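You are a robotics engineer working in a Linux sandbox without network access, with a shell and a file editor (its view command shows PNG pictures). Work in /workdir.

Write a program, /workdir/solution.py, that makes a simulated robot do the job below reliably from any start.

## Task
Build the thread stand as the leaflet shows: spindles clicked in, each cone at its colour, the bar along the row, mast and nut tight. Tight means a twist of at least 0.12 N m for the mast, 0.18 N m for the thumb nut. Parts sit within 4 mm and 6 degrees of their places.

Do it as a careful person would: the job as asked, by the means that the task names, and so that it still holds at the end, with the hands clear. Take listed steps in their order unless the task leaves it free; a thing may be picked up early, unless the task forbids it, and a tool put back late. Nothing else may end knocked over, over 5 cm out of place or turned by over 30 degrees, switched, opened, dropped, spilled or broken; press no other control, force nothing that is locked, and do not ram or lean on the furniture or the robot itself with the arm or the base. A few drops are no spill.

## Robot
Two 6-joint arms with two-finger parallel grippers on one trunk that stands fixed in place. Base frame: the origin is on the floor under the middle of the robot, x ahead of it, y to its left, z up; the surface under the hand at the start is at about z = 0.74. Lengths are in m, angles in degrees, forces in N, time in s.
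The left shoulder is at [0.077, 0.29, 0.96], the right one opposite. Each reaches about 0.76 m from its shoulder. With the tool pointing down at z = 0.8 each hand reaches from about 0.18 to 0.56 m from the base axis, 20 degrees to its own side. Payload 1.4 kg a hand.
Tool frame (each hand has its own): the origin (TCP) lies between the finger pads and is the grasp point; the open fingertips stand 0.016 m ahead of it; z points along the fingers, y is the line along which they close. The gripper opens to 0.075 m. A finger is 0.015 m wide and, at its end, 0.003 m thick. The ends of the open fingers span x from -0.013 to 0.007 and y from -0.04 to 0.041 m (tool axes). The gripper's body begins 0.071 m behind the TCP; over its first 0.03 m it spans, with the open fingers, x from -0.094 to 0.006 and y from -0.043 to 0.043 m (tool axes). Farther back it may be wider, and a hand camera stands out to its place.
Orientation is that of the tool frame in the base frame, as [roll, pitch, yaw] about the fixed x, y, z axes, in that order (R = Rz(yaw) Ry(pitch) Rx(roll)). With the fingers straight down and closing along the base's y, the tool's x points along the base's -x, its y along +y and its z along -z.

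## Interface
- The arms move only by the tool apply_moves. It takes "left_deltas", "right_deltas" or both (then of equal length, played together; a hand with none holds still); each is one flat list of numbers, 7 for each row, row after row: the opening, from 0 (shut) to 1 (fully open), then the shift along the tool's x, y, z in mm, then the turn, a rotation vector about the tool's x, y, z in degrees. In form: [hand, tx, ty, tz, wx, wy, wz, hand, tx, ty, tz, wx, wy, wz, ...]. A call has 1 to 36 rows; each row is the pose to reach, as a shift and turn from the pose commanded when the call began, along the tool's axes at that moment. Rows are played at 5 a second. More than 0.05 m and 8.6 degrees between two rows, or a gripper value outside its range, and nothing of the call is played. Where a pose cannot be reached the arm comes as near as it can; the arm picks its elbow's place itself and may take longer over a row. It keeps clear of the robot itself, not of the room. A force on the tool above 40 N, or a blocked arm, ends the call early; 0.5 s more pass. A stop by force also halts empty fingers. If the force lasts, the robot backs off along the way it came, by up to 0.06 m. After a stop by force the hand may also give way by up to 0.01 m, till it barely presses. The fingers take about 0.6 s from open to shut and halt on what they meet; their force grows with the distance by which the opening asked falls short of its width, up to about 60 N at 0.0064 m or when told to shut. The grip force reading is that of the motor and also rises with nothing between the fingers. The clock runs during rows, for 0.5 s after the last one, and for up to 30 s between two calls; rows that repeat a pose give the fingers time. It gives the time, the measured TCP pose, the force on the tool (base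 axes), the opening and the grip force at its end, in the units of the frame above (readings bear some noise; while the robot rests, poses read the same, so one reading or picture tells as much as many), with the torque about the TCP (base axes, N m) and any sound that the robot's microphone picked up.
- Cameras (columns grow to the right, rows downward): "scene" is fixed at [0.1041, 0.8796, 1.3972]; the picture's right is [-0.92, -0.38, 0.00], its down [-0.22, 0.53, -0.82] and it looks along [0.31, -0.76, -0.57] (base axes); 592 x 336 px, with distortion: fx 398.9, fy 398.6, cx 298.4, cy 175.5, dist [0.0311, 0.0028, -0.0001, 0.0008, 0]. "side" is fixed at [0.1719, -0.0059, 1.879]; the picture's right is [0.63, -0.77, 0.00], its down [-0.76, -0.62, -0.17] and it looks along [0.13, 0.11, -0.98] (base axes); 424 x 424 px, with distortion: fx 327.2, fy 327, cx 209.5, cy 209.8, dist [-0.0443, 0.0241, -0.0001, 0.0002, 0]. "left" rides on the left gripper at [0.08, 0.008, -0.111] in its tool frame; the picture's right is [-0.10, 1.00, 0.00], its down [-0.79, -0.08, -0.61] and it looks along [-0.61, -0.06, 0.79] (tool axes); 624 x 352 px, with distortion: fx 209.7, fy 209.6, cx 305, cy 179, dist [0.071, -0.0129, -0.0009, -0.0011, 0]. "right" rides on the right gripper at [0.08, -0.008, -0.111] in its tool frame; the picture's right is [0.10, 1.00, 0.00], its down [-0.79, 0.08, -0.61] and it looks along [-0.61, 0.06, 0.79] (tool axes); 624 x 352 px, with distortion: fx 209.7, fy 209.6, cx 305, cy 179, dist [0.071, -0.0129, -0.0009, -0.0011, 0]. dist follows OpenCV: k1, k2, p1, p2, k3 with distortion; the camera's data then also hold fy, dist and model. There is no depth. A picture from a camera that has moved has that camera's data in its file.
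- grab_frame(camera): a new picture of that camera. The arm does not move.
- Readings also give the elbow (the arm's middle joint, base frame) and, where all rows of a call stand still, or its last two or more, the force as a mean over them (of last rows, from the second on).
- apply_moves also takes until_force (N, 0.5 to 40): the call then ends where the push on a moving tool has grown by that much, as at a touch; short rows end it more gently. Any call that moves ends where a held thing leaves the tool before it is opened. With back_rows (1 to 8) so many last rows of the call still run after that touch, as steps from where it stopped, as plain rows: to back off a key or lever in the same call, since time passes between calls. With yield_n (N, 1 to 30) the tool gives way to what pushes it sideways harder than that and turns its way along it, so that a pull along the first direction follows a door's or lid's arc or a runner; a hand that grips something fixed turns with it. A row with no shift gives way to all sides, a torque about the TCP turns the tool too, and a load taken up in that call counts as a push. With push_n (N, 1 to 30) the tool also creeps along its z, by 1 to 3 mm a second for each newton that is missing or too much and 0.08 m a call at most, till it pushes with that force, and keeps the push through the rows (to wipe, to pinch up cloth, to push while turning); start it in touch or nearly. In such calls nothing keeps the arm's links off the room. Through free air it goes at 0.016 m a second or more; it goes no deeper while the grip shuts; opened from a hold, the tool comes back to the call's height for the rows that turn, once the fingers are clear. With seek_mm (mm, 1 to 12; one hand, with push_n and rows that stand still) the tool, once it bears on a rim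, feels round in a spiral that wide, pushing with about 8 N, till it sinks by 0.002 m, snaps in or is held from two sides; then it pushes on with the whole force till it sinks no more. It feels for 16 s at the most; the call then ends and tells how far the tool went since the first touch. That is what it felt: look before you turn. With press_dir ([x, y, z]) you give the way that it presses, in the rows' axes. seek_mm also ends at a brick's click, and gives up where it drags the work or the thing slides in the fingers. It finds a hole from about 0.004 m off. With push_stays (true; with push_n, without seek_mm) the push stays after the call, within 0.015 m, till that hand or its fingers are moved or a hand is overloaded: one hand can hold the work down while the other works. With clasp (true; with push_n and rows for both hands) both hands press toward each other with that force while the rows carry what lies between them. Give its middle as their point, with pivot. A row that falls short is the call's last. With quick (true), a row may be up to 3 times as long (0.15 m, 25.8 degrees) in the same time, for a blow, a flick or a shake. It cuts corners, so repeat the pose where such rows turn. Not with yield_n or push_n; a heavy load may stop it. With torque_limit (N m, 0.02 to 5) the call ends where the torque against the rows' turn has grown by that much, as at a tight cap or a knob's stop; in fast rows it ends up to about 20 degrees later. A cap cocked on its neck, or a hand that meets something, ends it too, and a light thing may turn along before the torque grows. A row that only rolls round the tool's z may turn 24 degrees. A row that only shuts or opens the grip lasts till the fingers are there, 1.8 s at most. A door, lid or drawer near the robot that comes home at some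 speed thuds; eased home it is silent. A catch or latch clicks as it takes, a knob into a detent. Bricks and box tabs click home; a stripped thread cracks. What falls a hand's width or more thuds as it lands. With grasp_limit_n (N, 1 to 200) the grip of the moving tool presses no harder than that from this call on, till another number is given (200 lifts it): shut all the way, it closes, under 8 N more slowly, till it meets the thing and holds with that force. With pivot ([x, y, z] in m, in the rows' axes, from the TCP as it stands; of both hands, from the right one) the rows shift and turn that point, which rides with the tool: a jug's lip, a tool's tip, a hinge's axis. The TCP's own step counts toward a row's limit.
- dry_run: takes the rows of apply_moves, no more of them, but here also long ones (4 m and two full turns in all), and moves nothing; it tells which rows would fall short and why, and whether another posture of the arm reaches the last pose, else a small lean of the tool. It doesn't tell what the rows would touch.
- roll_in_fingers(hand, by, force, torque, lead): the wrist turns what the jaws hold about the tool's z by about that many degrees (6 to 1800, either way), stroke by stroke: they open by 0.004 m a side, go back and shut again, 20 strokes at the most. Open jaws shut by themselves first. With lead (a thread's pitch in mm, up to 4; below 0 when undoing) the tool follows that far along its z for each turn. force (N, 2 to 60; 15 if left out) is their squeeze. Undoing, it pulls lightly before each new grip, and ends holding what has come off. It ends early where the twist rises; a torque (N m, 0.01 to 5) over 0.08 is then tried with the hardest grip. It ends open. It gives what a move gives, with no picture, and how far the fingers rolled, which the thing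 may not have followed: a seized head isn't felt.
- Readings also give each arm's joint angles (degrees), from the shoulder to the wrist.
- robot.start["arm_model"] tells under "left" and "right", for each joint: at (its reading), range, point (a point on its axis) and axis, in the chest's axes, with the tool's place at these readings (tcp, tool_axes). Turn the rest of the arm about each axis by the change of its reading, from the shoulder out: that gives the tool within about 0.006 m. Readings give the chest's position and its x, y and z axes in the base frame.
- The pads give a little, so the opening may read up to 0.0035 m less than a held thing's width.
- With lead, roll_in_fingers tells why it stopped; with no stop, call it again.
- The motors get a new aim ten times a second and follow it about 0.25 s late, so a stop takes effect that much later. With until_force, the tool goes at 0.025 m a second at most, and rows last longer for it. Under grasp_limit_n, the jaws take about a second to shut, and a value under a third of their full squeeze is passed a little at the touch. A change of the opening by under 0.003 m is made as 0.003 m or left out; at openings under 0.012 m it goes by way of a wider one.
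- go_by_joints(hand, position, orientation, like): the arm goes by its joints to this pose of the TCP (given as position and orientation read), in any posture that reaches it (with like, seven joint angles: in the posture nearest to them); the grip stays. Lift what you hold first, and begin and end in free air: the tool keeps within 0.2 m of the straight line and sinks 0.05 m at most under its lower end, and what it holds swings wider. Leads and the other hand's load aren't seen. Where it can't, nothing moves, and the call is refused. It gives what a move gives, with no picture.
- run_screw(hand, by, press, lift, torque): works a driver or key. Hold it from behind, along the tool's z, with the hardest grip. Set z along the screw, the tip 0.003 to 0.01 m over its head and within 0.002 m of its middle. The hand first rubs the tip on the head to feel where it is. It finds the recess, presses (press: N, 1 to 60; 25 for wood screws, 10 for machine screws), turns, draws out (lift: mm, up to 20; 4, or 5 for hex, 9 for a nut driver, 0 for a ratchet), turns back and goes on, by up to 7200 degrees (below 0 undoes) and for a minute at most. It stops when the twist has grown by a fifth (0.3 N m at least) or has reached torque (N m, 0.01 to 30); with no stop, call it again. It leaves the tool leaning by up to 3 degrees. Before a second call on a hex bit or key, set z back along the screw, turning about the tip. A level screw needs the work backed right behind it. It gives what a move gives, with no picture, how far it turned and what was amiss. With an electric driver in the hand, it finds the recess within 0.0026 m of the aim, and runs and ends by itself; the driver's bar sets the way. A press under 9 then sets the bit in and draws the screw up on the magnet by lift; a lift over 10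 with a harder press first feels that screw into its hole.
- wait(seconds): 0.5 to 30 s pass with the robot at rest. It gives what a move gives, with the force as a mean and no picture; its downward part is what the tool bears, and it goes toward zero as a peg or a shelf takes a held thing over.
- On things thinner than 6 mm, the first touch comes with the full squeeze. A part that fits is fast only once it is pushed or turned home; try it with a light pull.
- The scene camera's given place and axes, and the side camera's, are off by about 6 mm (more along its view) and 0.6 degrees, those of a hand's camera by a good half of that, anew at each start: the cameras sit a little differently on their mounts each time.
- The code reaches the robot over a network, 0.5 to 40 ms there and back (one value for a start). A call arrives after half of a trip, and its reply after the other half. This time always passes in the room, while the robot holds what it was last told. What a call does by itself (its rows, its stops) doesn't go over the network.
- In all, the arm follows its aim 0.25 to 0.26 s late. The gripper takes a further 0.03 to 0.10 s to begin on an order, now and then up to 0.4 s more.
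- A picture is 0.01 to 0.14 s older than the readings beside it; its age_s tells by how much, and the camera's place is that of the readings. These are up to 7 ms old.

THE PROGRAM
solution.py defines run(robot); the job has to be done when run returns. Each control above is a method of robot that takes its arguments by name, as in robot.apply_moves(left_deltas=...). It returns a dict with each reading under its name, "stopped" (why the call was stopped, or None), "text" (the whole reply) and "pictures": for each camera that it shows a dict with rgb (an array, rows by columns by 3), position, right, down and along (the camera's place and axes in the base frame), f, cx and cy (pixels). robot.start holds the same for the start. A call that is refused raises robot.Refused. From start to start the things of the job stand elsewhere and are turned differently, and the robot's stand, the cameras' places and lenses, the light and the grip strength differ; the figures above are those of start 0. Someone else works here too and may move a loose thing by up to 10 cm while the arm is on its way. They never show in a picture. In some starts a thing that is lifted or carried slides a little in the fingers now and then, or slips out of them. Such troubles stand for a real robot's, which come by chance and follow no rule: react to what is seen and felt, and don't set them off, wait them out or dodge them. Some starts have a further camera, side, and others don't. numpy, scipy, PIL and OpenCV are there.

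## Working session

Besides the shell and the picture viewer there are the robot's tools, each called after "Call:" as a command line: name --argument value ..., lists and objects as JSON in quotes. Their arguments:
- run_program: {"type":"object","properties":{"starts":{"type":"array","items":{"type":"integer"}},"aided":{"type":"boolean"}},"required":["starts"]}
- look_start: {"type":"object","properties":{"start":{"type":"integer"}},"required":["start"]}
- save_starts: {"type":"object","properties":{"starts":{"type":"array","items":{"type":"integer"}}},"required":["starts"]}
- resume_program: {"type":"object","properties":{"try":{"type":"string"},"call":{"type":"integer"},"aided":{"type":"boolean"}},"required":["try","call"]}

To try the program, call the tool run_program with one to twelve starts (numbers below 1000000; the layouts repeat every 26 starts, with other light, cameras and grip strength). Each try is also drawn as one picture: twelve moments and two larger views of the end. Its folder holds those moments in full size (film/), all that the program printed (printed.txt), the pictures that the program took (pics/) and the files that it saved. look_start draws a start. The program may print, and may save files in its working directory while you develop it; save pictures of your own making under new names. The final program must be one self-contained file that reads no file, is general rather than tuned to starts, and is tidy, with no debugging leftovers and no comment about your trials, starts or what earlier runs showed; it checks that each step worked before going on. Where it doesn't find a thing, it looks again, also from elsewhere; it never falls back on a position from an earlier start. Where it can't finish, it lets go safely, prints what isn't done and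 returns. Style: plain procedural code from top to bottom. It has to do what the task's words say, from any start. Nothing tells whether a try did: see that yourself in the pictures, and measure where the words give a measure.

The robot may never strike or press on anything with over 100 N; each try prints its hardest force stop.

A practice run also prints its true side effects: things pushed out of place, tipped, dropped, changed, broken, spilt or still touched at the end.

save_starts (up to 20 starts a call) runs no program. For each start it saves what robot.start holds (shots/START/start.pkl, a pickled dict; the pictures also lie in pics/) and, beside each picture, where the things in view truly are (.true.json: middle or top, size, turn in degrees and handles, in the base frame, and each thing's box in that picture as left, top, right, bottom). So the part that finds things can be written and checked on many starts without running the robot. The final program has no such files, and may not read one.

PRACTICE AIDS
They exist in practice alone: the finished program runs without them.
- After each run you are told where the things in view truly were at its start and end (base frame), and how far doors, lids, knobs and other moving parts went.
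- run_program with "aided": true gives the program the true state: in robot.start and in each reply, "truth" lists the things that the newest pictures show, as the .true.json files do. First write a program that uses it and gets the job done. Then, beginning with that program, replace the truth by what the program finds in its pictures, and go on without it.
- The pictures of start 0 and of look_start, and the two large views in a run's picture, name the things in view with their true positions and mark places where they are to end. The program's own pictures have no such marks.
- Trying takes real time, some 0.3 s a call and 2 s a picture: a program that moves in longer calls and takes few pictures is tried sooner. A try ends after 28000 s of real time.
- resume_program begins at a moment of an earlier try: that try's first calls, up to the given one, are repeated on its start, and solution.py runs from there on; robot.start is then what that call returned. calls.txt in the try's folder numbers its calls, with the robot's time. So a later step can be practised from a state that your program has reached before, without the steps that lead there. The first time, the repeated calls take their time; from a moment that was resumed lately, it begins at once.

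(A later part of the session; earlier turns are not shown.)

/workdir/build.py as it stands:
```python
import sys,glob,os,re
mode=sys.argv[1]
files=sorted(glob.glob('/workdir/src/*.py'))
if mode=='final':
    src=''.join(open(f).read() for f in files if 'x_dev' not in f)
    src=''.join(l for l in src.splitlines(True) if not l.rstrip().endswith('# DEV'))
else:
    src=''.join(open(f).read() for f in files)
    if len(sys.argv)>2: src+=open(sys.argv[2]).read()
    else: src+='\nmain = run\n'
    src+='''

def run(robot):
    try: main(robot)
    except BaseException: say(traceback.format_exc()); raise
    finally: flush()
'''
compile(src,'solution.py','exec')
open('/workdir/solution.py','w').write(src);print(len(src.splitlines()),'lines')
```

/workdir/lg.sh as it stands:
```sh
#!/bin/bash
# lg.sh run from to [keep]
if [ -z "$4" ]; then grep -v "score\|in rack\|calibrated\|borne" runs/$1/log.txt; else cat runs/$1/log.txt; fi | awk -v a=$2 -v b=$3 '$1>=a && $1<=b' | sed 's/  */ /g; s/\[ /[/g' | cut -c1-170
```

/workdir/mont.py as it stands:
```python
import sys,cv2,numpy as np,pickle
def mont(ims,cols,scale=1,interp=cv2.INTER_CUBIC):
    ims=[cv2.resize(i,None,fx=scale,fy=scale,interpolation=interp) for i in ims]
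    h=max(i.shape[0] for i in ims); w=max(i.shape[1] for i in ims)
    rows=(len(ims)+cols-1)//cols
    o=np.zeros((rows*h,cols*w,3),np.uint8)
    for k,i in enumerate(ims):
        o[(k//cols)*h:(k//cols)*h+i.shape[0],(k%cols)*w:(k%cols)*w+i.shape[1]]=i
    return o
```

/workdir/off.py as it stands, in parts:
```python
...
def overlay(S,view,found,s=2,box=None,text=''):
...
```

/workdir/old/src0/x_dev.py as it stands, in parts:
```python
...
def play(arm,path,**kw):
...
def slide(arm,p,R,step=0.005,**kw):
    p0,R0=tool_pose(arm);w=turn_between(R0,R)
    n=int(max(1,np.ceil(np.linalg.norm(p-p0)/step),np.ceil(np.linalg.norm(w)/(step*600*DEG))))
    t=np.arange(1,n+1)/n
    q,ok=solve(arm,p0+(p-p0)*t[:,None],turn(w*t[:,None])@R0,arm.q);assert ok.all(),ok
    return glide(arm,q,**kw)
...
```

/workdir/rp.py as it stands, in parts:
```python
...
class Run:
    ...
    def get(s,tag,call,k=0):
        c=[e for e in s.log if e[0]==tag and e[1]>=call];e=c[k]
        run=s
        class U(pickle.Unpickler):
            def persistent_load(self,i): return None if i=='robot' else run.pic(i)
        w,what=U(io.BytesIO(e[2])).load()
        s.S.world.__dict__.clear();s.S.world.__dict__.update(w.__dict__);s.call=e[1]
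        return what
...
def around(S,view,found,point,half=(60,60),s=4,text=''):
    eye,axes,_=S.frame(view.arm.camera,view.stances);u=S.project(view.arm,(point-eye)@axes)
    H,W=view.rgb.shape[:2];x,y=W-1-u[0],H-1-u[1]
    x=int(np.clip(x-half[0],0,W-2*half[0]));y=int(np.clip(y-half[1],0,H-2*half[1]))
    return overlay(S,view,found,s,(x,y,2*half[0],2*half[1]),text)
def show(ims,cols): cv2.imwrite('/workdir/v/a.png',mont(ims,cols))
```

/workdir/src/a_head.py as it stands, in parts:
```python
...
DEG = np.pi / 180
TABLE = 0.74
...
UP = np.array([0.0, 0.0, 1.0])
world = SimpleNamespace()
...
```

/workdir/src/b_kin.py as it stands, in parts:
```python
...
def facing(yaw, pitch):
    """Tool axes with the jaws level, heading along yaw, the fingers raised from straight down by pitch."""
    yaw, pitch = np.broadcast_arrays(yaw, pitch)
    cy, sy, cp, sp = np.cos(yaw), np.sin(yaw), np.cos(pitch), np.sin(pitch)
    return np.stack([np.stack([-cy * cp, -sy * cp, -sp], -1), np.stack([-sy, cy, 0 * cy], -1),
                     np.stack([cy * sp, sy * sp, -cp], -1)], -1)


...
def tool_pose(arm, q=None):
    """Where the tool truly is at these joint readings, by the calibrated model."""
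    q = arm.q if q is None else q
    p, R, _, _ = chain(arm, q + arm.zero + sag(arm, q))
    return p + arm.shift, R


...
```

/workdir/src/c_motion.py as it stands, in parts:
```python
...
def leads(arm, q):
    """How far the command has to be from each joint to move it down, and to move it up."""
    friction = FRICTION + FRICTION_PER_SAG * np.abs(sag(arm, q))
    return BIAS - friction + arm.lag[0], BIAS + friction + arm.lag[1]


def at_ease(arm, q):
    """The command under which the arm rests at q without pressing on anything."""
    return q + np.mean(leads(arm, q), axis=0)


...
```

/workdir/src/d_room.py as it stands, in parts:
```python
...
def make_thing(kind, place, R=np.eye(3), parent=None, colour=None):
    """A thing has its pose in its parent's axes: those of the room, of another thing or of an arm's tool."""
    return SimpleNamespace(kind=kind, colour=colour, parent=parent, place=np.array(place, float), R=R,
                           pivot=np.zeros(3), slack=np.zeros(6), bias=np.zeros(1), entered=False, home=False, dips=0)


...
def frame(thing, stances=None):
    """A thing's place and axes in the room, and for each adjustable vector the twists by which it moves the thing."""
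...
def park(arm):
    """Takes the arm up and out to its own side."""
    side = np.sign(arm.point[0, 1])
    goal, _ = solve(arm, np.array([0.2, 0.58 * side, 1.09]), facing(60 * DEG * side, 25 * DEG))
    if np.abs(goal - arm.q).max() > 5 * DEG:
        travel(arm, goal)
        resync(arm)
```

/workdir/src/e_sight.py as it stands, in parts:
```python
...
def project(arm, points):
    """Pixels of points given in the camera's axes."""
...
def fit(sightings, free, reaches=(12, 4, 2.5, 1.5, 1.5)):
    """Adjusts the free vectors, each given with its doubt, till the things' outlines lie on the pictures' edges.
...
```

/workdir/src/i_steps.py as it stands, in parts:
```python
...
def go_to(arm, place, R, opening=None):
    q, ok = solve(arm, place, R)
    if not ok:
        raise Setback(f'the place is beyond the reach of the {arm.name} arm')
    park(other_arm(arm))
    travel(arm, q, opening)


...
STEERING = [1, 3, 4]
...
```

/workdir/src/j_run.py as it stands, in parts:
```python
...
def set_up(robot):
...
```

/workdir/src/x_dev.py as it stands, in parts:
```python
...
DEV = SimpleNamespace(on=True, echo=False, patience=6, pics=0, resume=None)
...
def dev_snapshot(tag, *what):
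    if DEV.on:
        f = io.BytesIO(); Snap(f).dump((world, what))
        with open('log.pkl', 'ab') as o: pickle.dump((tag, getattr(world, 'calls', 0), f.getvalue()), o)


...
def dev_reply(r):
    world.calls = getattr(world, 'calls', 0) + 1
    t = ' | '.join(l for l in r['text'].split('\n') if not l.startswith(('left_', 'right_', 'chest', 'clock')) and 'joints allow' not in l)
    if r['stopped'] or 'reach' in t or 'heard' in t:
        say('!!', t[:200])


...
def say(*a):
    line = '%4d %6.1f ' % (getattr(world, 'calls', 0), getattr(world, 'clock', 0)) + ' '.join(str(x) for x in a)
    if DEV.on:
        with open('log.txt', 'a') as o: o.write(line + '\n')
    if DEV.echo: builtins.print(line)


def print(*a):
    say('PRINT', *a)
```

```bash
cd /workdir && ./lg.sh 043_start14 215 245; echo; ./lg.sh 043_start14 700 900; echo; ./lg.sh 043_start4 800 830 1; ./lg.sh 043_start2 75 135
```

```text
 215 535.1 watcher [-120.74 -209.13 64.7 ] merit 5.6 114
 217 535.1 way [1.55 -0.28 -37.39] miss 13.07 askew [-0.71 -0.34] hold [0.11 -0.15 -0.16] [0.1 0.57 -0. ]
 220 538.2 way [-0.8 0.84 -8.88] miss 2.14 askew [-0.2 -0.16] hold [0.14 -0.08 -0.16] [0.02 0.47 -0. ]
 226 544.5 way [-1.2 1.01 -4.06] miss 0.11 askew [-0.34 -0.29] hold [0.24 -0.11 -0.2 ] [0.04 0.48 -0. ]
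 230 549.8 DIPPED spindle [0. 0.] [-0.7 0.01 6.62] [1.3 0.6 -0.6]
 233 559.2 lowered to 18.5 [0.42 -0.16 1.96] [-0.2 0.4 0.1]
 234 560.9 press 14 [0.4 0. 10.9 0.03 -0.02 -0.02] []
 235 562.9 !! heard: snap | stops so far: 1 | stopped in row 5 (left hand): the arm was blocked; the commanded pose is now the measured one
 236 563.6 PRINT spindle: stopped in row 5 (left hand): the arm was blocked; the commanded pose is now the measured one
 237 565.2 lowered to 18.5 [0.28 0.16 -1.28] [2.5 -3.4 -6.7]
 241 571.7 SEATED spindle [-0.13 0.04 -0.43] [0.01 -0.09 -0. ]
 241 571.7 plan spindle [604.3 -93.99 750. ] 0.056 cost 1.9
 241 571.7 TAKE spindle None right pitch 40 lean 0 draw 0 yaw 71
 245 589.9 at hover [2.71 4.25 1.88]

 701 1360.8 DIPPED adapter [0. 0.] [0.13 -0.14 14.6 ] [0.6 -0.5 0. ]
 704 1372.1 lowered to 82.2 [-0.02 0.4 1.04] [1.5 -0.5 0.1]
 705 1374.8 lowered to 64.4 [-0.07 -0.04 0.92] [-0.9 0.5 0.3]
 706 1377.5 lowered to 46.5 [0.54 0.69 0.78] [1. 0. 0.5]
 709 1384.0 SEATED adapter [-0.12 0. -1.12] [-0.59 0.08 0.2 ]
 709 1384.0 plan adapter [661.85 307.02 740. ] 0.056 cost 6.6
 709 1384.0 TAKE adapter None left pitch 55 lean 0 draw 0 yaw 1
 711 1394.5 at hover [0.66 -1.23 0.92]
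 713 1398.0 at 30 [-0.79 1.62 0.76]
 715 1401.0 at 0 [-0.14 -0.82 -0.28] [-2.4 0.87 -2.89]
 718 1406.8 held 0.0306 [0.53 0.19 0.23] [0.21 -0.56 0.01]
 718 1406.8 ASSEMBLE adapter 0.056 yaw 11 cost 4.6
 721 1426.7 watcher [80. -298.56 82.82] merit 4.6 27
 723 1426.7 way [0.69 7.28 -38.9 ] miss 4.46 askew [1.17 -0.94] hold [1.08 0.03 -0.09] [0.06 0.68 0. ]
 726 1429.8 way [0.33 2.23 -8.11] miss 1.44 askew [-0.1 0.05] hold [1.2 0.05 -0.08] [0.11 0.38 0.01]
 732 1436.2 way [3.51 -5.37 0.95] miss 6.23 askew [-1.86 -0.02] hold [0.55 0.07 0.21] [0.17 -0.08 0. ]
 735 1438.8 way [-0.52 0.7 -12.42] miss 1.25 askew [0.13 -0.42] hold [1.47 -0.02 -0.01] [0.09 0.13 -0. ]
 741 1445.2 way [-3.33 -1.75 4.21] miss 3.90 askew [-0.63 -0.31] hold [1.6 -0.03 0.04] [0.02 -0.28 -0. ]
 747 1451.6 way [3.86 -2.02 -0.76] miss 4.48 askew [-0.4 -1.27] hold [0.23 0.1 0.18] [0.14 -0.35 0. ]
 753 1457.9 way [0.94 1.36 0.59] miss 1.70 askew [0.44 -0.49] hold [0.51 0.07 0.19] [0.14 -0.35 0. ]
 757 1464.4 PRINT adapter: the adapter cannot be lined up
 761 1472.9 ASSEMBLE adapter 0.056 yaw 11 cost 4.6
 765 1490.6 watcher [80. -298.56 82.82] merit 4.6 29
 767 1490.6 way [-0.32 -2.91 -36.1 ] miss 7.11 askew [-0.51 -0.65] hold [1.09 0.05 -0.09] [0.08 0.21 0.01]
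 770 1493.5 way [-0.16 0.2 -8.08] miss 1.16 askew [-0.01 -0.39] hold [1.04 0.07 -0.12] [0.06 0.41 0.01]
 776 1499.9 way [-2.39 5.36 -12.91] miss 3.74 askew [0.7 -0.36] hold [1.59 -0.01 0.05] [0.09 0.67 -0. ]
 782 1506.3 way [0.67 -1.02 2.02] miss 0.82 askew [-1.77 -0.91] hold [0.49 0.13 0.27] [0.16 0.29 0. ]
 788 1512.7 way [-6.89 10.14 -20.93] miss 9.10 askew [1.78 0.96] hold [1.28 0.02 0.05] [0.03 0.49 0. ]
 791 1515.2 way [0.16 0.55 -8.97] miss 1.24 askew [0.17 -0.2 ] hold [1.62 -0.02 0.03] [0.07 0.96 -0.01]
 797 1521.6 way [-1.17 2.31 -13.83] miss 0.30 askew [0.61 0.99] hold [1.64 -0.01 -0.03] [0.06 0.27 -0. ]
 798 1523.4 PRINT adapter: the adapter cannot be lined up
 801 1530.0 ASSEMBLE adapter 0.056 yaw 11 cost 3.7
 805 1547.8 watcher [80. -298.56 82.82] merit 4.6 29
 807 1547.8 way [2.84 0.71 -38.74] miss 6.17 askew [-0.1 -0.21] hold [0.94 0.06 -0.04] [0.08 0.34 0.01]
 810 1551.1 way [-0.69 0.29 -4.29] miss 0.48 askew [-0.31 0.55] hold [1.09 0.02 0.08] [0.07 -0.35 -0. ]
 814 1556.7 DIPPED adapter [1.4 0. ] [-4.52 -0.43 4.35] [-1.3 -0.4 1.9]
 817 1559.0 way [-4.07 -1.32 -10.08] miss 4.27 askew [-1.07 -0.62] hold [1.11 0.17 0.38] [0.2 1.62 0. ]
 823 1565.4 way [-5.27 3.95 -13.33] miss 4.66 askew [0.24 0.51] hold [2.74 -0.02 0.87] [0.07 0.01 -0. ]
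 826 1567.4 way [4. 1.24 -10.03] miss 4.85 askew [0.54 -2.73] hold [1.14 0.13 0.01] [0.1 2.75 -0. ]
 829 1569.5 way [-5.77 2.61 -10.12] miss 5.05 askew [-0.33 2.35] hold [2.13 0.05 0.82] [0.09 0.19 0.01]
 832 1571.5 way [0.9 1.75 -5.17] miss 1.66 askew [-0.49 0.12] hold [1.71 0.06 0.95] [0.02 -0.11 0. ]
 838 1578.1 way [2.67 2.82 -6.65] miss 3.72 askew [0.04 -2.08] hold [1.03 0.15 0.2 ] [0.06 2.72 0.01]
 844 1584.6 way [-4.36 -0.8 -4.82] miss 4.22 askew [-1. 0.51] hold [2.93 0.04 0.64] [0.11 1.01 0. ]
 848 1591.2 PRINT adapter: the adapter cannot be lined up
 850 1595.5 SET DOWN adapter [659.45 307.89 737.11]
 856 1623.0 down [3.83 0.65 1.41] [-1.2 0.3 0.8 -0.02 0.03 0.02]
 858 1628.6 plan adapter [659.45 307.89 737.11] 0.056 cost 50.0
 858 1628.6 TAKE adapter None left pitch 35 lean 0 draw 0 yaw 1
 860 1641.9 at hover [-0.51 -0.52 -0.7 ]
 862 1645.3 at 30 [-0.08 -0.31 1.53]
 866 1651.5 at 0 [0.37 -0.1 -0.01] [0.08 0.09 -0.4 ]
 869 1657.2 held 0.0306 [0.42 0.34 -0.14] [0.22 0.54 0. ]
 869 1657.2 SET DOWN adapter [240. -0. 740.]
 872 1672.4 down [4.02 -5.63 0.54] [-1.1 0.2 3.3 -0.01 -0.01 -0.05]
 874 1678.0 !! heard: thud | stops so far: 1
 874 1678.0 plan adapter [240. -0. 740.] 0.056 cost 1.1
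 874 1678.0 TAKE adapter None right pitch 40 lean 0 draw 0 yaw 89
 879 1701.6 PRINT adapter: the adapter is not where it was

 804 1751.6 borne base 0.89/0.89 dish 0.80/0.43 adapter 0.18/0.70 spindle 0.00/0.00 cone 0.65/0.47
 804 1751.6 way [-0.7 0.61 -1.49] miss 0.46 askew [-0.68 -0.37] hold [-1.96 0.05 1.79] [0.7 -0.67 0.01]
 808 1757.0 borne base 0.91/0.89 dish 0.81/0.43 adapter 0.00/0.67 spindle 0.00/0.00 cone 0.63/0.40
 808 1757.0 DIPPED cone [0. 0.] [-0.3 0.55 12.1 ] [-1.6 0.6 -1.9]
 811 1768.9 lowered to 57.5 [-1.58 0.38 -3.36] [1.2 -0.6 -2.2]
 812 1771.7 lowered to 36.0 [-0.31 -0.11 -0.8 ] [1.6 -0.7 -0.7]
 815 1778.0 borne base 0.87 dish 0.78 adapter 0.00 spindle 0.00 cone 0.75
 815 1778.0 SEATED cone [-0.32 -0.24 -3.72] [0.02 -0.31 -0.06]
 823 1801.2 borne base 0.00 dish 0.00 adapter 0.00 spindle 0.00 cone 0.00
 823 1801.2 SEATED cone [-0.45 -0.27 -2.64] [0.66 -0.38 0.21]
 823 1801.2 PRINT cone: the cone is not on its seat
 75 225.2 way [-1.1 3.28 -26.82] miss 10.81 askew [0. -0.26] hold [0.94 0.08 -0.06] [-0.03 -0.04 0.01]
 78 227.8 way [-1.07 3.13 -4.93] miss 4.35 askew [0.74 -0.53] hold [0.11 0.07 0.23] [-0.11 0.02 -0. ]
 84 234.2 way [1.09 -0.1 0.44] miss 0.97 askew [0.85 -0.94] hold [0.81 -0.06 -0.08] [-0.01 0.36 -0. ]
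 90 240.6 way [2.19 0.58 -0.19] miss 2.33 askew [0.84 -0.98] hold [0.89 -0.07 -0.11] [-0.01 0.34 -0.01]
 96 247.1 way [-2.42 -0.27 -3.51] miss 1.49 askew [0.45 -0.42] hold [0.73 0. 0.05] [-0.08 0.1 -0. ]
 102 253.5 way [1.19 0.23 -2.15] miss 1.99 askew [0.52 -0.86] hold [0.82 -0.07 -0.06] [-0.05 0.12 -0. ]
 108 259.9 way [-0.01 -0.1 -0.87] miss 0.27 askew [0.83 -0.51] hold [0.75 0.03 -0.08] [-0.08 0.37 0. ]
 112 266.2 PRINT mast: the mast cannot be lined up
 113 268.4 ASSEMBLE mast 0.0 yaw 86 cost 0.5
 117 285.5 watcher [-272.92 73.13 150.23] merit 3.9 96
 119 285.5 way [4.05 3.97 -21.83] miss 13.31 askew [0.63 -0.78] hold [0.89 0.07 -0.09] [-0.16 0.04 0. ]
 122 287.9 way [-2.89 2.44 -7.46] miss 4.28 askew [0.67 -0.17] hold [0.91 -0.11 0.04] [-0.06 0.05 -0.01]
 128 294.2 way [3.07 -1.72 -2.67] miss 4.01 askew [0.51 -0.95] hold [0.88 -0.09 -0.11] [-0.07 0.23 -0. ]
 134 300.6 way [-1.22 -0.19 -2.78] miss 0.62 askew [0.68 -0.42] hold [0.8 -0.15 -0.04] [-0.02 0.17 -0.01]
```

```bash
cd /workdir && ls runs/043_start2 && sed -n 78,92p runs/043_start2/calls.txt | cut -c1-300; for s in 1 2 4 19 11 13 14 16; do echo "== $s"; grep -A6 " held" runs/043_start$s/log.txt | grep "held\|ASSEMBLE\| way" | sed 's/  */ /g; s/\[ /[/g' | awk '/held/{h=$0;n=0} /ASSEMBLE/{k=$4} /way/{if(n==0){sub(/.*hold/,"");sub(/.*held [0-9.]*/,"",h);print k,h," -> ",$0};n=1}'; done | pr -2 -t -w 200
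```

```text
calls.txt
film
film.png
log.pkl
log.txt
pics
printed.txt
solution.py
78 227.8 s grab_frame
79 229.6 s apply_moves
80 231.1 s apply_moves
81 232.6 s apply_moves
82 234.2 s apply_moves
83 234.2 s grab_frame
84 234.2 s grab_frame
85 236.1 s apply_moves
86 237.6 s apply_moves
87 239.1 s apply_moves
88 240.6 s apply_moves
89 240.7 s grab_frame
90 240.7 s grab_frame
91 242.4 s apply_moves
92 244.1 s apply_moves
== 1												    spindle  [0.09 -0.06 0.23] [-0.01 -0.21 0. ]  ->   [0.29 -0.03 0.53] [0.03 0.17 0. ]
mast  [0.91 0.16 -0.18] [-0.12 0.5 0.01]  ->   [0.29 -0.17 0.23] [0.03 -0.09 -0. ]		    spindle  [0.36 -0.01 0.18] [0. 0.34 -0. ]  ->   [0.3 -0.06 0.06] [-0.16 0.27 -0. ]
spindle	 [0.52 -0.11 0.14] [0.09 0.25 -0. ]  ->	  [-0.76 -0.01 0.43] [0.03 -0.06 0. ]		    spindle  [0.05 0.02 -0.06] [-0.03 -0.14 -0. ]  ->	[-1.63 -0.02 0.54] [-0.06 -0.53 -0.01]
spindle	 [0.52 -0.01 0.36] [0.05 -0.01 -0. ]  ->   [0.72 0.01 0.53] [0.32 1.18 -0.01]		    spindle  [0. 0.04 0.45] [0.03 0.3 0. ]  ->	 [0. -0.05 0.29] [-0.07 0.38 0. ]
spindle	 [1.15 -0.08 -0.04] [0.23 -1.84 0. ]  ->   [1.28 -0.12 1.82] [0.08 -0.02 -0.01]		    dish  [0.73 -0.05 -0.05] [-0.04 -0.32 -0. ]	 ->   [1.08 -0.02 -0.28] [-0.25 0.26 0. ]
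spindle	 [0.33 -0.09 -0.04] [0.08 0.16 -0. ]  ->   [-0.06 -0.07 0.8 ] [0.07 -0.1 -0. ]		    dish  [0.29 -0.03 0.05] [-0.29 -0.24 -0.01]	 ->   [0.55 -0.04 -0.1 ] [-0. 0.22 -0. ]
dish  [0.75 -0.01 -0.12] [-0.18 -0.01 -0. ]  ->	  [1.17 0.03 -0.38] [-0.5 0.64 0.01]		    == 13
dish  [0.38 0.05 0.3 ] [-0.38 -0.63 -0. ]  ->	[0.42 0.04 0.16] [-0.08 0.04 -0. ]		    mast  [1.39 0.06 -0.63] [-0.04 0.35 0. ]  ->   [0.16 0.08 0.33] [-0.15 0.19 0. ]
dish  [0.52 -0. -0.05] [-0.06 -0.23 -0. ]  ->	[-0.08 0.01 0.2 ] [-0.51 -1.31 -0.01]		    spindle  [0.3 -0.05 0.67] [0.05 -0.11 -0. ]	 ->   [-0.09 -0.06 0.54] [0.03 -0.07 0. ]
dish  [0.89 -0.02 -0.09] [-0.04 -0.2 0. ]  ->	[1.09 0.05 -0.19] [-0.52 0.1 0.01]		    == 14
adapter	 [1.11 -0.14 -0.18] [-0.12 0.43 -0.01]	->   [0.57 -0.29 0.15] [-0.11 0.06 -0.01]	    mast  [0.99 -0.02 -0.34] [-0.38 -1.3 -0.01]	 ->   [-0.61 0.04 0.48] [-0.01 -0.12 -0. ]
adapter	 [0.72 0.25 -0.23] [0.16 1.59 0. ]  ->	 [0.92 0.16 -0.22] [0.01 0.24 0.01]		    spindle  [0.1 -0.04 0.17] [-0.16 0.29 0. ]	->   [0.11 -0.15 -0.16] [0.1 0.57 -0. ]
adapter	 [0.63 0.09 -0.42] [0.02 1.1 0.01]  ->	 [0.57 0.11 -0.38] [0. 0.95 0.01]		    spindle  [-1.13 0.17 -0.17] [-0.04 0.27 -0.01]  ->	 [-2.92 -0.01 0.34] [-0.07 -0.07 0. ]
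== 2												    spindle  [0.05 -0.04 0.08] [-0.13 -0.36 -0. ]  ->	[-1.18 0.04 0.42] [0.26 -0.65 -0. ]
mast  [1.07 0.03 -0.19] [0.01 0.6 0. ]	->   [0.94 0.08 -0.06] [-0.03 -0.04 0.01]		    spindle  [0.03 -0.08 -0.04] [-0.09 -0.3 0. ]  ->   [-0.01 -0.05 0.73] [-0.16 0.67 0.01]
spindle	 [0.44 -0.1 0.64] [-0.02 0.6 -0. ]  ->	 [0.47 -0.06 0.34] [0.12 0.62 -0. ]		    dish  [0.44 0.07 -0.01] [-0.14 -0.5 0. ]  ->   [0.58 -0.01 -0.16] [0.06 0.06 0. ]
spindle	 [1.42 0.17 0.38] [0.17 -1.23 0.01]  ->	  [2.8 0.02 0.51] [0.2 0.1 0. ]			    dish  [0.72 -0.02 -0.04] [0.01 -0.2 0. ]  ->   [1.3 0.05 -0.38] [-0.52 0.52 0. ]
spindle	 [0.21 0.13 0.07] [0.28 0.08 0. ]  ->	[-0.03 0.06 0.51] [0.2 0.21 -0. ]		    dish  [0.88 -0.05 -0.26] [-0.14 -0.26 -0. ]	 ->   [1.22 0.03 -0.44] [-0.64 0.11 0.01]
spindle	 [0.29 -0.06 0.07] [-0.18 -0.61 0. ]  ->   [-0.22 -0.16 0.52] [-0.03 0.02 0.01]		    dish  [0.42 -0.02 -0.1 ] [-0.09 -0.34 -0. ]	 ->   [-0.08 0.03 0.27] [-0.3 0.29 0. ]
dish  [0.22 0.07 -0.03] [-0.26 -0.63 -0.01]  ->	  [0.23 0.07 -0.25] [0.27 0.18 0. ]		    adapter  [0.85 0.32 -0.15] [0.38 0.75 0. ]	->   [0.77 0.25 -0.16] [0.12 0.16 0. ]
== 4												    adapter  [0.53 0.19 0.23] [0.21 -0.56 0.01]	 ->   [1.08 0.03 -0.09] [0.06 0.68 0. ]
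mast  [0.53 0.06 0.06] [-0.46 -0.08 0. ]  ->   [-0.64 -0.05 0.49] [-0.46 0.7 0. ]		    adapter  [0.5 0.07 -0.09] [0.09 0.77 0. ]  ->   [0.95 0.01 -0.29] [0.06 0.52 -0. ]
spindle	 [0.03 -0.13 0.49] [-0.08 0.69 0. ]  ->	  [-1.9 -0.05 1.93] [-0.11 1.25 0.01]		    adapter  [0.31 0.07 0.11] [0.13 0.46 -0.01]	 ->   [-0.08 0.11 0.24] [0. -0.28 -0. ]
spindle	 [1.5 0.04 0.52] [-0.11 -1.9 -0. ]  ->	 [3.05 -0. 0.58] [-0.15 -0.56 -0. ]		    == 16
spindle	 [0.07 -0.08 -0.26] [-0.23 -0.22 0. ]  ->   [0.02 -0.07 -0.13] [-0.15 0.05 0. ]		    mast  [1.38 0.07 -0.26] [-0.53 -1.09 -0.01]	 ->   [0.5 0.05 0.24] [-0.04 -1.17 -0. ]
spindle	 [0.14 -0.12 0.24] [-0.13 -0.22 -0. ]  ->   [0.41 -0. 0.45] [-0.11 0.7 0. ]		    spindle  [0.05 0.01 0.83] [0.05 0.83 -0.01]	 ->   [0.36 0.02 0.36] [0.03 0.47 -0. ]
dish  [0.54 -0.05 0.05] [-0.04 -0.34 0. ]  ->	[0.64 -0.09 -0.18] [-0.29 0.41 0. ]		    spindle  [-0.07 -0.13 0.57] [0.16 0.49 -0. ]  ->   [-0.03 0.06 -0.17] [0.34 -0.49 0.01]
dish  [0.35 0. -0.12] [-0.22 -0.18 -0. ]  ->   [1.05 0.03 -0.46] [0.19 0.23 0.01]		    spindle  [1.29 0.08 0.65] [0.07 -1.18 0. ]	->   [2.17 -0.05 1.54] [-0.01 0.42 -0. ]
dish  [0.33 -0.07 0.02] [-0.05 -0.36 -0.01]  ->	  [0.7 0.04 -0.29] [-0.51 0.12 -0. ]		    spindle  [0.27 -0.03 0.38] [0. -0.15 0. ]  ->   [-1.6 -0.01 0.66] [0.07 -1.59 0. ]
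dish  [0.44 -0.05 0.06] [-0.21 -0.09 -0.01]  ->	  [0.6 -0.05 -0.02] [-0.03 0.19 -0.01]		    dish  [1.21 -0.01 0.02] [-0.27 -0.1 -0. ]  ->   [1.35 0. -0.16] [-0.37 0.67 0.01]
adapter	 [0.89 0.1 -0.22] [0.22 0.71 0. ]  ->	[0.5 -0.04 -0.14] [0.02 -0.5 0. ]		    dish  [0.23 0.03 1.06] [0.03 -0.65 -0.02]  ->   [0.62 -0.03 2.21] [0.28 0.68 -0. ]
adapter	 [0.94 -0.06 0.07] [0.04 0.64 -0.01]  ->   [1.07 -0.02 -0.06] [-0.02 1.15 0. ]		    dish  [0.57 -0.01 -0.13] [-0.1 -0.22 -0.01]	 ->   [0.46 0.12 0.07] [-0.56 0.56 0.01]
adapter	 [0.77 0.13 -0.4 ] [0.36 1.03 -0.02]  ->   [1.07 0.12 -0.56] [0.35 0.87 -0.02]		    dish  [0.7 0.05 -0.08] [0.02 -0.06 0.01]  ->   [1.13 0.07 -0.38] [-0.24 0.3 -0. ]
adapter	 [0.63 0.01 -0.37] [-0.01 0.88 -0.01]  ->   [0.17 0.03 -0.19] [0.07 -0.29 -0.01]	    adapter  [1.39 -0.09 -0.09] [-0.06 0.63 -0. ]  ->	[1.17 0.09 0.07] [0.04 0.34 -0. ]
cone  [-0.08 -0.07 0.04] [0.17 -0.33 -0. ]  ->	 [0.51 0.04 -0.01] [-0.04 -0.08 -0.01]		    adapter  [0.38 0.01 -0.08] [0.1 1.37 -0. ]	->   [0.27 -0.06 -0.01] [-0.04 -0.02 -0. ]
cone  [-1.18 -0.08 1.31] [0.55 -0.82 0. ]  ->	[-1.55 0.03 1.42] [0.59 -0.46 0.01]		    adapter  [0.89 0.09 -0.4 ] [0.07 1.33 0. ]	->   [1.1 0.09 -0.52] [-0.04 0.52 0.01]
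cone  [-0.78 0.03 0.53] [0.43 -0.56 0.01]  ->	[-1.33 -0.1 0.78] [0.41 -0.76 0.02]		    adapter  [0.88 0.1 -0.44] [0.05 1.17 0. ]  ->   [0.66 0.11 -0.29] [-0.03 0.09 0.01]
cone  [-0.47 0.05 0.28] [0.36 -0.53 0. ]  ->   [-0.3 0.03 0.1 ] [0.22 -0.57 -0.01]		    cone  [-0.37 -0.01 0.12] [0.24 -0.51 0.01]	->   [0.32 -0.08 -0.13] [0.18 -0.23 -0. ]
== 19												    cone  [-0.36 -0.05 0.48] [0.27 -0.48 0.01]	->   [-0.44 -0.02 -0.24] [0.49 -0.17 0.01]
mast  [0.94 0.08 0.06] [-0.13 0.11 0. ]	 ->   [1.2 -0.02 0.03] [-0.29 0.02 0. ]			    cone  [-0.19 0.12 0.24] [0.19 -0.22 -0. ]  ->   [-0.48 0.03 0.11] [0.19 -0.61 -0. ]
spindle	 [0.49 0.09 0.42] [0. -0.44 -0. ]  ->	[0.8 0.14 0.33] [-0.08 0.16 0. ]		    cone  [0.07 0.14 0.26] [0.74 0.05 -0.01]  ->   [-0.61 0.09 0.43] [0.75 -0.28 0. ]
spindle	 [-0.04 -0.24 0.4 ] [-0.11 -0.46 0. ]  ->   [-0.27 0.02 -0.53] [0.03 0.38 0. ]		    bar	 [-0.04 0.03 -0.29] [0. 0.04 0.11]  ->	 [0.17 0.07 -0.43] [-0.06 0.03 0.17]
== 11												    nut	 [0.2 0. 0.22] [0.01 -0.29 -0. ]  ->   [1.71 -0.03 -0.35] [-0. -0.24 -0.01]
mast  [1.19 -0.02 -0.39] [0.2 -0.38 0. ]  ->   [0.47 -0.01 -0.03] [0.17 0.3 -0. ]
```

```bash
cd /workdir && export OMP_NUM_THREADS=1 OPENBLAS_NUM_THREADS=1 && cat > u11.py <<'E'
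from rp import *
R=Run('043_start19');S=R.S;ims=[]
for c,k in ((259,-1),(262,-1),(266,-2)):
    sg,free,reaches=R.get('fit',c);found=S.fit(sg,free,reaches)
    ims.append(overlay(S,sg[k][0],found,1.6,(212,60,200,290),'%d'%R.call))
R=Run('043_start1',S)
for c in (627,):
    sg,free,reaches=R.get('fit',c);found=S.fit(sg,free,reaches)
    ims.append(overlay(S,sg[-1][0],found,1.6,(212,60,200,290),'%d'%R.call))
show(ims,4)
a=cv2.imread('v/a.png')
fs=sorted(glob.glob('runs/043_start1/film/*'));print(fs)
views=R.get('stock',629)[0]
ims=[]
for v in views:
    eye,axes,_=S.frame(v.arm.camera,v.stances);s=(np.array([.483,.306,.755])-eye)@axes;u=S.project(v.arm,s)
    if s[2]>0 and 30<u[0]<594 and 30<u[1]<322: ims.append(around(S,v,[],np.array([.483,.306,.755]),(40,40),4))
b=mont(ims[:4],4)
cv2.imwrite('v/a.png',np.vstack([a,cv2.resize(b,(a.shape[1],b.shape[0]*a.shape[1]//b.shape[1]))]))
E
python3 u11.py
```

```text
['runs/043_start1/film/00_0s.png', 'runs/043_start1/film/01_51s.png', 'runs/043_start1/film/02_134s.png', 'runs/043_start1/film/03_213s.png', 'runs/043_start1/film/04_300s.png', 'runs/043_start1/film/05_423s.png', 'runs/043_start1/film/06_653s.png', 'runs/043_start1/film/07_902s.png', 'runs/043_start1/film/08_1113s.png', 'runs/043_start1/film/09_1308s.png', 'runs/043_start1/film/10_1612s.png', 'runs/043_start1/film/11_1886s.png']
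```

View /workdir/v/a.png

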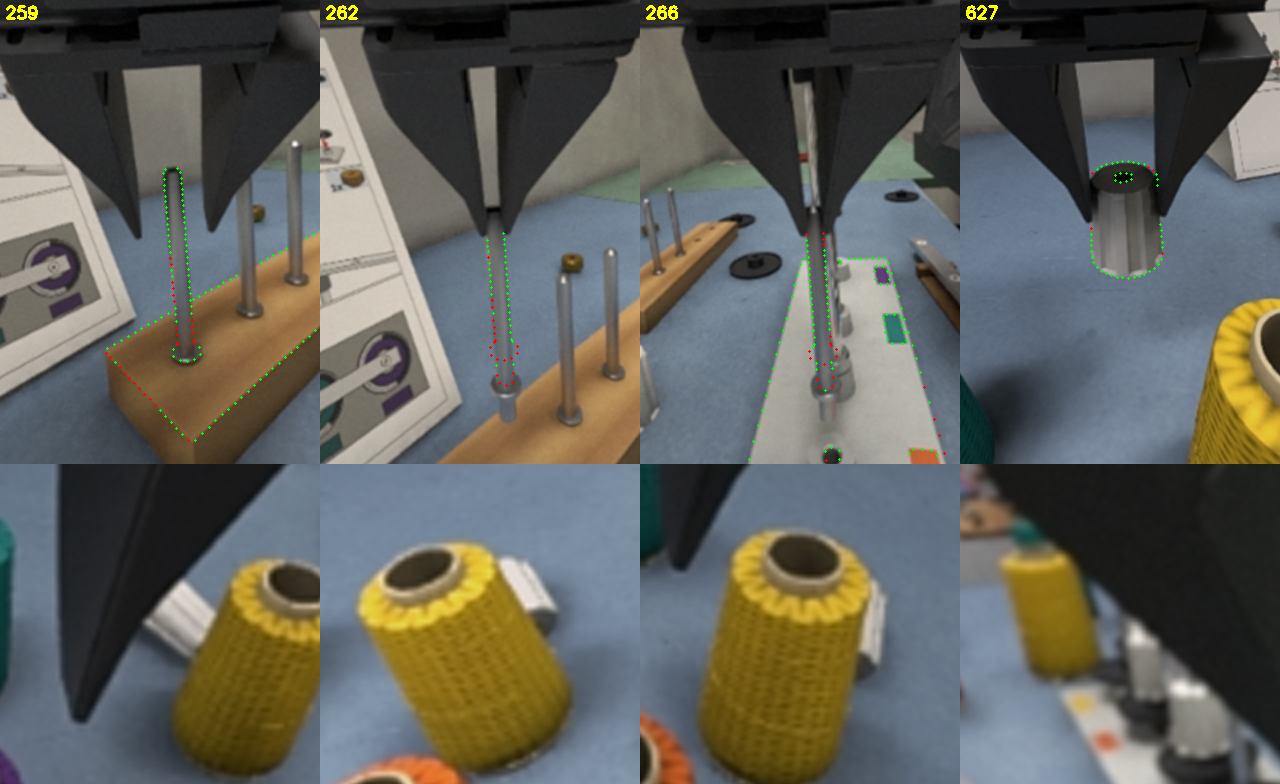

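```bash
cd /workdir && for s in 1 2 4 19 11 13 14 16; do d=runs/043_start$s; echo $s $(ls $d/pics | wc -l) $(stat -c %y $d/solution.py | cut -c12-19) $(ls -tr $d/pics/*.png | head -1 | xargs stat -c %y | cut -c12-19) $(stat -c %y $d/log.txt | cut -c12-19) $(du -sh $d | cut -f1); done; for s in 1 2 4 19 11 13 14 16; do echo == $s; grep -m1 -B22 "plan mast" runs/043_start$s/log.txt | grep "nut\|bar" | cut -c1-100; done; cat off.py lay.py
```

```text
1 582 02:55:09 00:00:00 03:30:37 87M
2 494 02:55:06 00:00:00 03:23:42 78M
4 764 02:54:47 00:00:00 03:38:58 121M
19 412 02:54:44 00:00:00 03:16:38 65M
11 616 02:55:11 00:00:00 03:29:39 96M
13 340 02:54:50 00:00:00 03:15:46 56M
14 740 02:55:04 00:00:00 03:36:55 131M
16 1014 02:54:50 00:00:00 04:08:33 171M
== 1
  36   90.1    nut None [ 669.16 -404.85  740.  ] score 0.60 borne 0.75
  59  181.8    bar None [298.26  16.68 754.  ] score 0.93 borne 0.80
  59  181.8    nut None [ 672.11 -408.51  740.  ] score 0.61 borne 0.69
== 2
  36   89.9    nut None [ 449.   -257.96  740.  ] score 0.79 borne 0.70
  59  178.9    bar None [267.88 -11.75 754.  ] score 0.88 borne 0.82
  59  178.9    nut None [ 450.44 -258.25  740.  ] score 0.84 borne 0.73
== 4
  36   92.7    nut None [ 458.12 -337.09  740.  ] score 0.78 borne 0.84
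  59  178.6    bar None [261.84  92.07 754.  ] score 0.82 borne 0.88
  59  178.6    nut None [ 459.54 -339.86  740.  ] score 0.76 borne 0.84
== 19
  36   89.9    nut None [ 647.   -176.79  740.  ] score 0.73 borne 0.76
  59  179.2    bar None [210.42  83.07 754.  ] score 0.87 borne 0.80
  59  179.2    nut None [ 649.29 -176.49  740.  ] score 0.68 borne 0.79
== 11
  60  182.7    bar None [271.11 -35.7  754.  ] score 0.89 borne 0.93
  60  182.7    nut None [ 588.65 -257.04  740.  ] score 0.61 borne 0.60
== 13
  36   93.0    nut None [ 509.59 -280.29  740.  ] score 0.80 borne 0.87
  59  184.7    bar None [293.12 -18.36 754.  ] score 0.89 borne 0.91
  59  184.7    nut None [ 509.59 -279.89  740.  ] score 0.88 borne 0.86
== 14
  36   91.7    nut None [ 497.74 -294.9   740.  ] score 0.78 borne 0.91
  60  177.8    bar None [317.67  -1.36 754.  ] score 0.82 borne 0.89
  60  177.8    nut None [ 497.79 -294.57  740.  ] score 0.83 borne 0.87
== 16
  36   90.5    nut None [ 569.1  -401.23  740.  ] score 0.59 borne 0.65
  59  182.6    bar None [242.43  87.02 754.  ] score 0.92 borne 0.89
"offline helpers"
import sys,pickle,glob,numpy as np,cv2,types,os
from mont import mont
NS=types.SimpleNamespace
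def load(parts='abcdefx'):
    S=types.ModuleType('S');sys.modules['S']=S
    for f in sorted(glob.glob('/workdir/src/*.py')):
        if os.path.basename(f)[0] in parts: exec(compile(open(f).read(),f,'exec'),S.__dict__)
    return S
def init(S,start):
    w=S.world;w.robot=NS(start=start);w.heard=[];w.random=np.random.default_rng(0)
    w.arms=S.make_arm('left'),S.make_arm('right');w.trunk=S.make_thing('trunk',[0,0,S.TABLE]);w.things=[]
    for a in w.arms:S.mount_camera(a)
def oldviews(S,L):
    A={a.name:a for a in S.world.arms}
    return [NS(arm=A[d['cam']],rgb=d['pic']['rgb'],tag=t,truth=d.get('truth'),stances={n:NS(arm=A[n],q=d['q'][n],width=d['w'][n],play=np.zeros(6)) for n in A}) for t,d in L if 'pic' in d]
def overlay(S,view,found,s=2,box=None,text=''):
    im=(S.image_of(view)*150).clip(0,255).astype('u1')[...,::-1];im=cv2.resize(im,None,fx=s,fy=s,interpolation=cv2.INTER_CUBIC)
    for e in found:
        if e.view is view:
            for u,b in zip(e.pixels,getattr(e,'borne',np.ones(len(e.pixels)))):cv2.circle(im,tuple(int(round((x+.5)*s-.5)) for x in u),1,(0,255,0) if b>.4 else (0,0,255),-1)
    im=im[::-1,::-1]
    if box: x,y,w,h=[int(v*s) for v in box];im=im[y:y+h,x:x+w]
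    im=im.copy();cv2.putText(im,text,(5,18),0,0.55,(0,255,255),2);return im
import json,glob,pickle,numpy as np,os
from mont import *
def truth(s):
    out={}
    for f in glob.glob(f'shots/{s}/pics/*.true.json'):
        for t in json.load(open(f))['things']:
            out[(t['name'],tuple(t['centre']))]=t
    return list(out.values())
if __name__=='__main__':
    from collections import defaultdict
    D=defaultdict(list)
    for s in sorted(int(x) for x in os.listdir('shots')):
        T=truth(s)
        d=pickle.load(open(f'shots/{s}/start.pkl','rb'))
        b=[t for t in T if t['name']=='thread stand base'][0]
        print(s,list(d['pictures']),b['centre'],b['yaw'],d['chest position'],len(T))
        for t in T: D[t['name']].append(t['centre']+[t['yaw']]+t['size'])
    for k,v in D.items():
        v=np.array(v); print(k,len(v),v.min(0),v.max(0))
```

```bash
cd /workdir && export OMP_NUM_THREADS=1 OPENBLAS_NUM_THREADS=1 && python3 - <<'E'
import re
p='src/x_dev.py';s=open(p).read()
s=s.replace("""    if r['stopped'] or 'reach' in t""","""    if DEV.on:
        with open('moves.pkl', 'ab') as o: pickle.dump((world.calls, [(a.aim, a.q, a.wrench, a.width, a.lag.copy()) for a in world.arms]), o)
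    if r['stopped'] or 'reach' in t""")
open(p,'w').write(s)
E
cat > e15.py <<'E'

def main(robot):
    set_up(robot)
    world.things = [make_thing('zone', [0.4, 0, TABLE])]
    for arm in sorted(world.arms, key=lambda arm: -abs(tool_pose(arm)[0][1])):
        park(arm)
    world.things = []
    out = []
    rng = np.random.default_rng(1)
    for arm in world.arms:
        side = np.sign(arm.point[0, 1])
        for (x, y, z, yaw, pitch) in ((0.4, 0.05, 1.0, -70, 30), (0.42, 0.1, 0.97, -20, 20)):
            go_to(arm, np.array([x, y * side, z]), facing(yaw * side * DEG, pitch * DEG))
            p, R = tool_pose(arm)
            slide(arm, p - 0.02 * UP, R)
            for way in (1, -1, -1, 1):
                w = np.zeros(6); w[STEERING] = way
                down, up = leads(arm, arm.q)
                q0 = arm.q.copy(); ease = at_ease(arm, q0); half = (up - down) / 2
                rec = []
                for k in np.arange(-0.5, 0.81, 0.1):
                    play(arm, [ease + w * (half + k * DEG)] * 3)
                    rec.append((arm.q - q0) * way / DEG)
                play(arm, [at_ease(arm, arm.q)] * 3)
                rec.append((arm.q - q0) * way / DEG)
                rec = np.array(rec)
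                say(arm.name, yaw, way, 'half', half[STEERING] / DEG)
                for j in STEERING: say('   j', j, rec[:, j])
                say('   others', rec[-1, [0, 2, 5]])
            for k in range(8):
                ch = np.zeros(6); ch[STEERING] = rng.uniform(-0.6, 0.6, 3) * DEG
                down, up = leads(arm, arm.q)
                q0 = arm.q.copy(); half = (up - down) / 2
                c = at_ease(arm, q0 + ch) + np.sign(ch) * half
                play(arm, [c] * 3); a = arm.q - q0 - ch
                play(arm, [c] * 3); b = arm.q - q0 - ch
                play(arm, [at_ease(arm, arm.q)]); d = arm.q - q0 - ch
                say('  step', ch[STEERING] / DEG, 'over', (a * np.sign(ch))[STEERING] / DEG, (b * np.sign(ch))[STEERING] / DEG, (d * np.sign(ch))[STEERING] / DEG)
E
python3 build.py dev e15.py
```

```text
1965 lines
```

Call:
run_program --starts '[2,14]'

```text
start 2: the program ran to its end; ended at 416 s after 350 calls; force stops 0; side effects: none; picture: runs/044_start2/film.png
truly, at the start (base frame, m): thread stand base middle [0.413, 0.072, 0.755], turned -90.0 degrees; cone dish middle [0.711, -0.237, 0.747], turned 98.0 degrees; cone adapter middle [0.521, 0.217, 0.761], turned -155.0 degrees; yellow thread cone middle [0.269, 0.219, 0.796], turned -99.0 degrees; cone dish middle [0.304, -0.27, 0.747], turned -174.0 degrees; cone adapter middle [0.578, 0.339, 0.761], turned 180.0 degrees; orange thread cone middle [0.395, 0.371, 0.796], turned -19.0 degrees; cone dish middle [0.395, -0.182, 0.747], turned -173.0 degrees; cone adapter middle [0.54, 0.136, 0.761], turned 98.0 degrees; teal thread cone middle [0.533, 0.526, 0.796], turned 35.0 degrees; cone dish middle [0.536, -0.361, 0.747], turned 123.0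 degrees; cone adapter middle [0.612, -0.254, 0.761], turned -175.0 degrees; purple thread cone middle [0.387, 0.562, 0.796], turned -146.0 degrees; thread guide bar middle [0.268, -0.011, 0.758], turned -91.0 degrees; spindle middle [0.525, 0.035, 0.799], turned -80.0 degrees; spindle middle [0.533, -0.01, 0.799], turned -80.0 degrees
truly, at the end (base frame, m): thread stand base middle [0.413, 0.072, 0.755], turned -90.0 degrees; cone dish middle [0.711, -0.237, 0.747], turned 98.0 degrees; cone adapter middle [0.521, 0.217, 0.761], turned -155.0 degrees; yellow thread cone middle [0.269, 0.219, 0.796], turned -99.0 degrees; cone dish middle [0.304, -0.27, 0.747], turned -174.0 degrees; cone adapter middle [0.578, 0.339, 0.761], turned 180.0 degrees; orange thread cone middle [0.395, 0.371, 0.796], turned -19.0 degrees; cone dish middle [0.395, -0.182, 0.747], turned -173.0 degrees; cone adapter middle [0.54, 0.136, 0.761], turned 98.0 degrees; teal thread cone middle [0.533, 0.526, 0.796], turned 35.0 degrees; cone dish middle [0.536, -0.361, 0.747], turned 123.0 degrees; cone adapter middle [0.612, -0.254, 0.761], turned -175.0 degrees; purple thread cone middle [0.387, 0.562, 0.796], turned -146.0 degrees; thread guide bar middle [0.268, -0.011, 0.758], turned -91.0 degrees; spindle middle [0.525, 0.035, 0.799], turned -80.0 degrees; spindle middle [0.533, -0.01, 0.799], turned -80.0 degrees

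start 14: the program ran to its end; ended at 414 s after 350 calls; force stops 0; side effects: none; picture: runs/044_start14/film.png
truly, at the start (base frame, m): thread stand base middle [0.453, -0.076, 0.755], turned -95.0 degrees; cone dish middle [0.317, -0.218, 0.747], turned 113.0 degrees; cone adapter middle [0.669, 0.312, 0.761], turned -58.0 degrees; yellow thread cone middle [0.514, 0.221, 0.796], turned -49.0 degrees; cone dish middle [0.286, -0.328, 0.747], turned 81.0 degrees; cone adapter middle [0.599, 0.058, 0.761], turned -174.0 degrees; orange thread cone middle [0.363, 0.216, 0.796], turned -107.0 degrees; cone dish middle [0.36, -0.417, 0.747], turned 87.0 degrees; cone adapter middle [0.567, 0.353, 0.761], turned 68.0 degrees; teal thread cone middle [0.444, 0.363, 0.796], turned 91.0 degrees; cone dish middle [0.464, -0.362, 0.747], turned 85.0 degrees; cone adapter middle [0.609, 0.295, 0.761], turned -167.0 degrees; purple thread cone middle [0.34, 0.376, 0.796], turned 32.0 degrees; thread guide bar middle [0.328, 0.0, 0.758], turned -99.0 degrees; spindle middle [0.629, -0.048, 0.799], turned -105.0 degrees; spindle middle [0.617, -0.091, 0.799], turned -105.0 degrees
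truly, at the end (base frame, m): thread stand base middle [0.453, -0.076, 0.755], turned -95.0 degrees; cone dish middle [0.317, -0.218, 0.747], turned 113.0 degrees; cone adapter middle [0.669, 0.312, 0.761], turned -58.0 degrees; yellow thread cone middle [0.514, 0.221, 0.796], turned -49.0 degrees; cone dish middle [0.286, -0.328, 0.747], turned 81.0 degrees; cone adapter middle [0.599, 0.058, 0.761], turned -174.0 degrees; orange thread cone middle [0.363, 0.216, 0.796], turned -107.0 degrees; cone dish middle [0.36, -0.417, 0.747], turned 87.0 degrees; cone adapter middle [0.567, 0.353, 0.761], turned 68.0 degrees; teal thread cone middle [0.444, 0.363, 0.796], turned 91.0 degrees; cone dish middle [0.464, -0.362, 0.747], turned 85.0 degrees; cone adapter middle [0.609, 0.295, 0.761], turned -167.0 degrees; purple thread cone middle [0.34, 0.376, 0.796], turned 32.0 degrees; thread guide bar middle [0.328, 0.0, 0.758], turned -99.0 degrees; spindle middle [0.629, -0.048, 0.799], turned -105.0 degrees; spindle middle [0.617, -0.091, 0.799], turned -105.0 degrees
```

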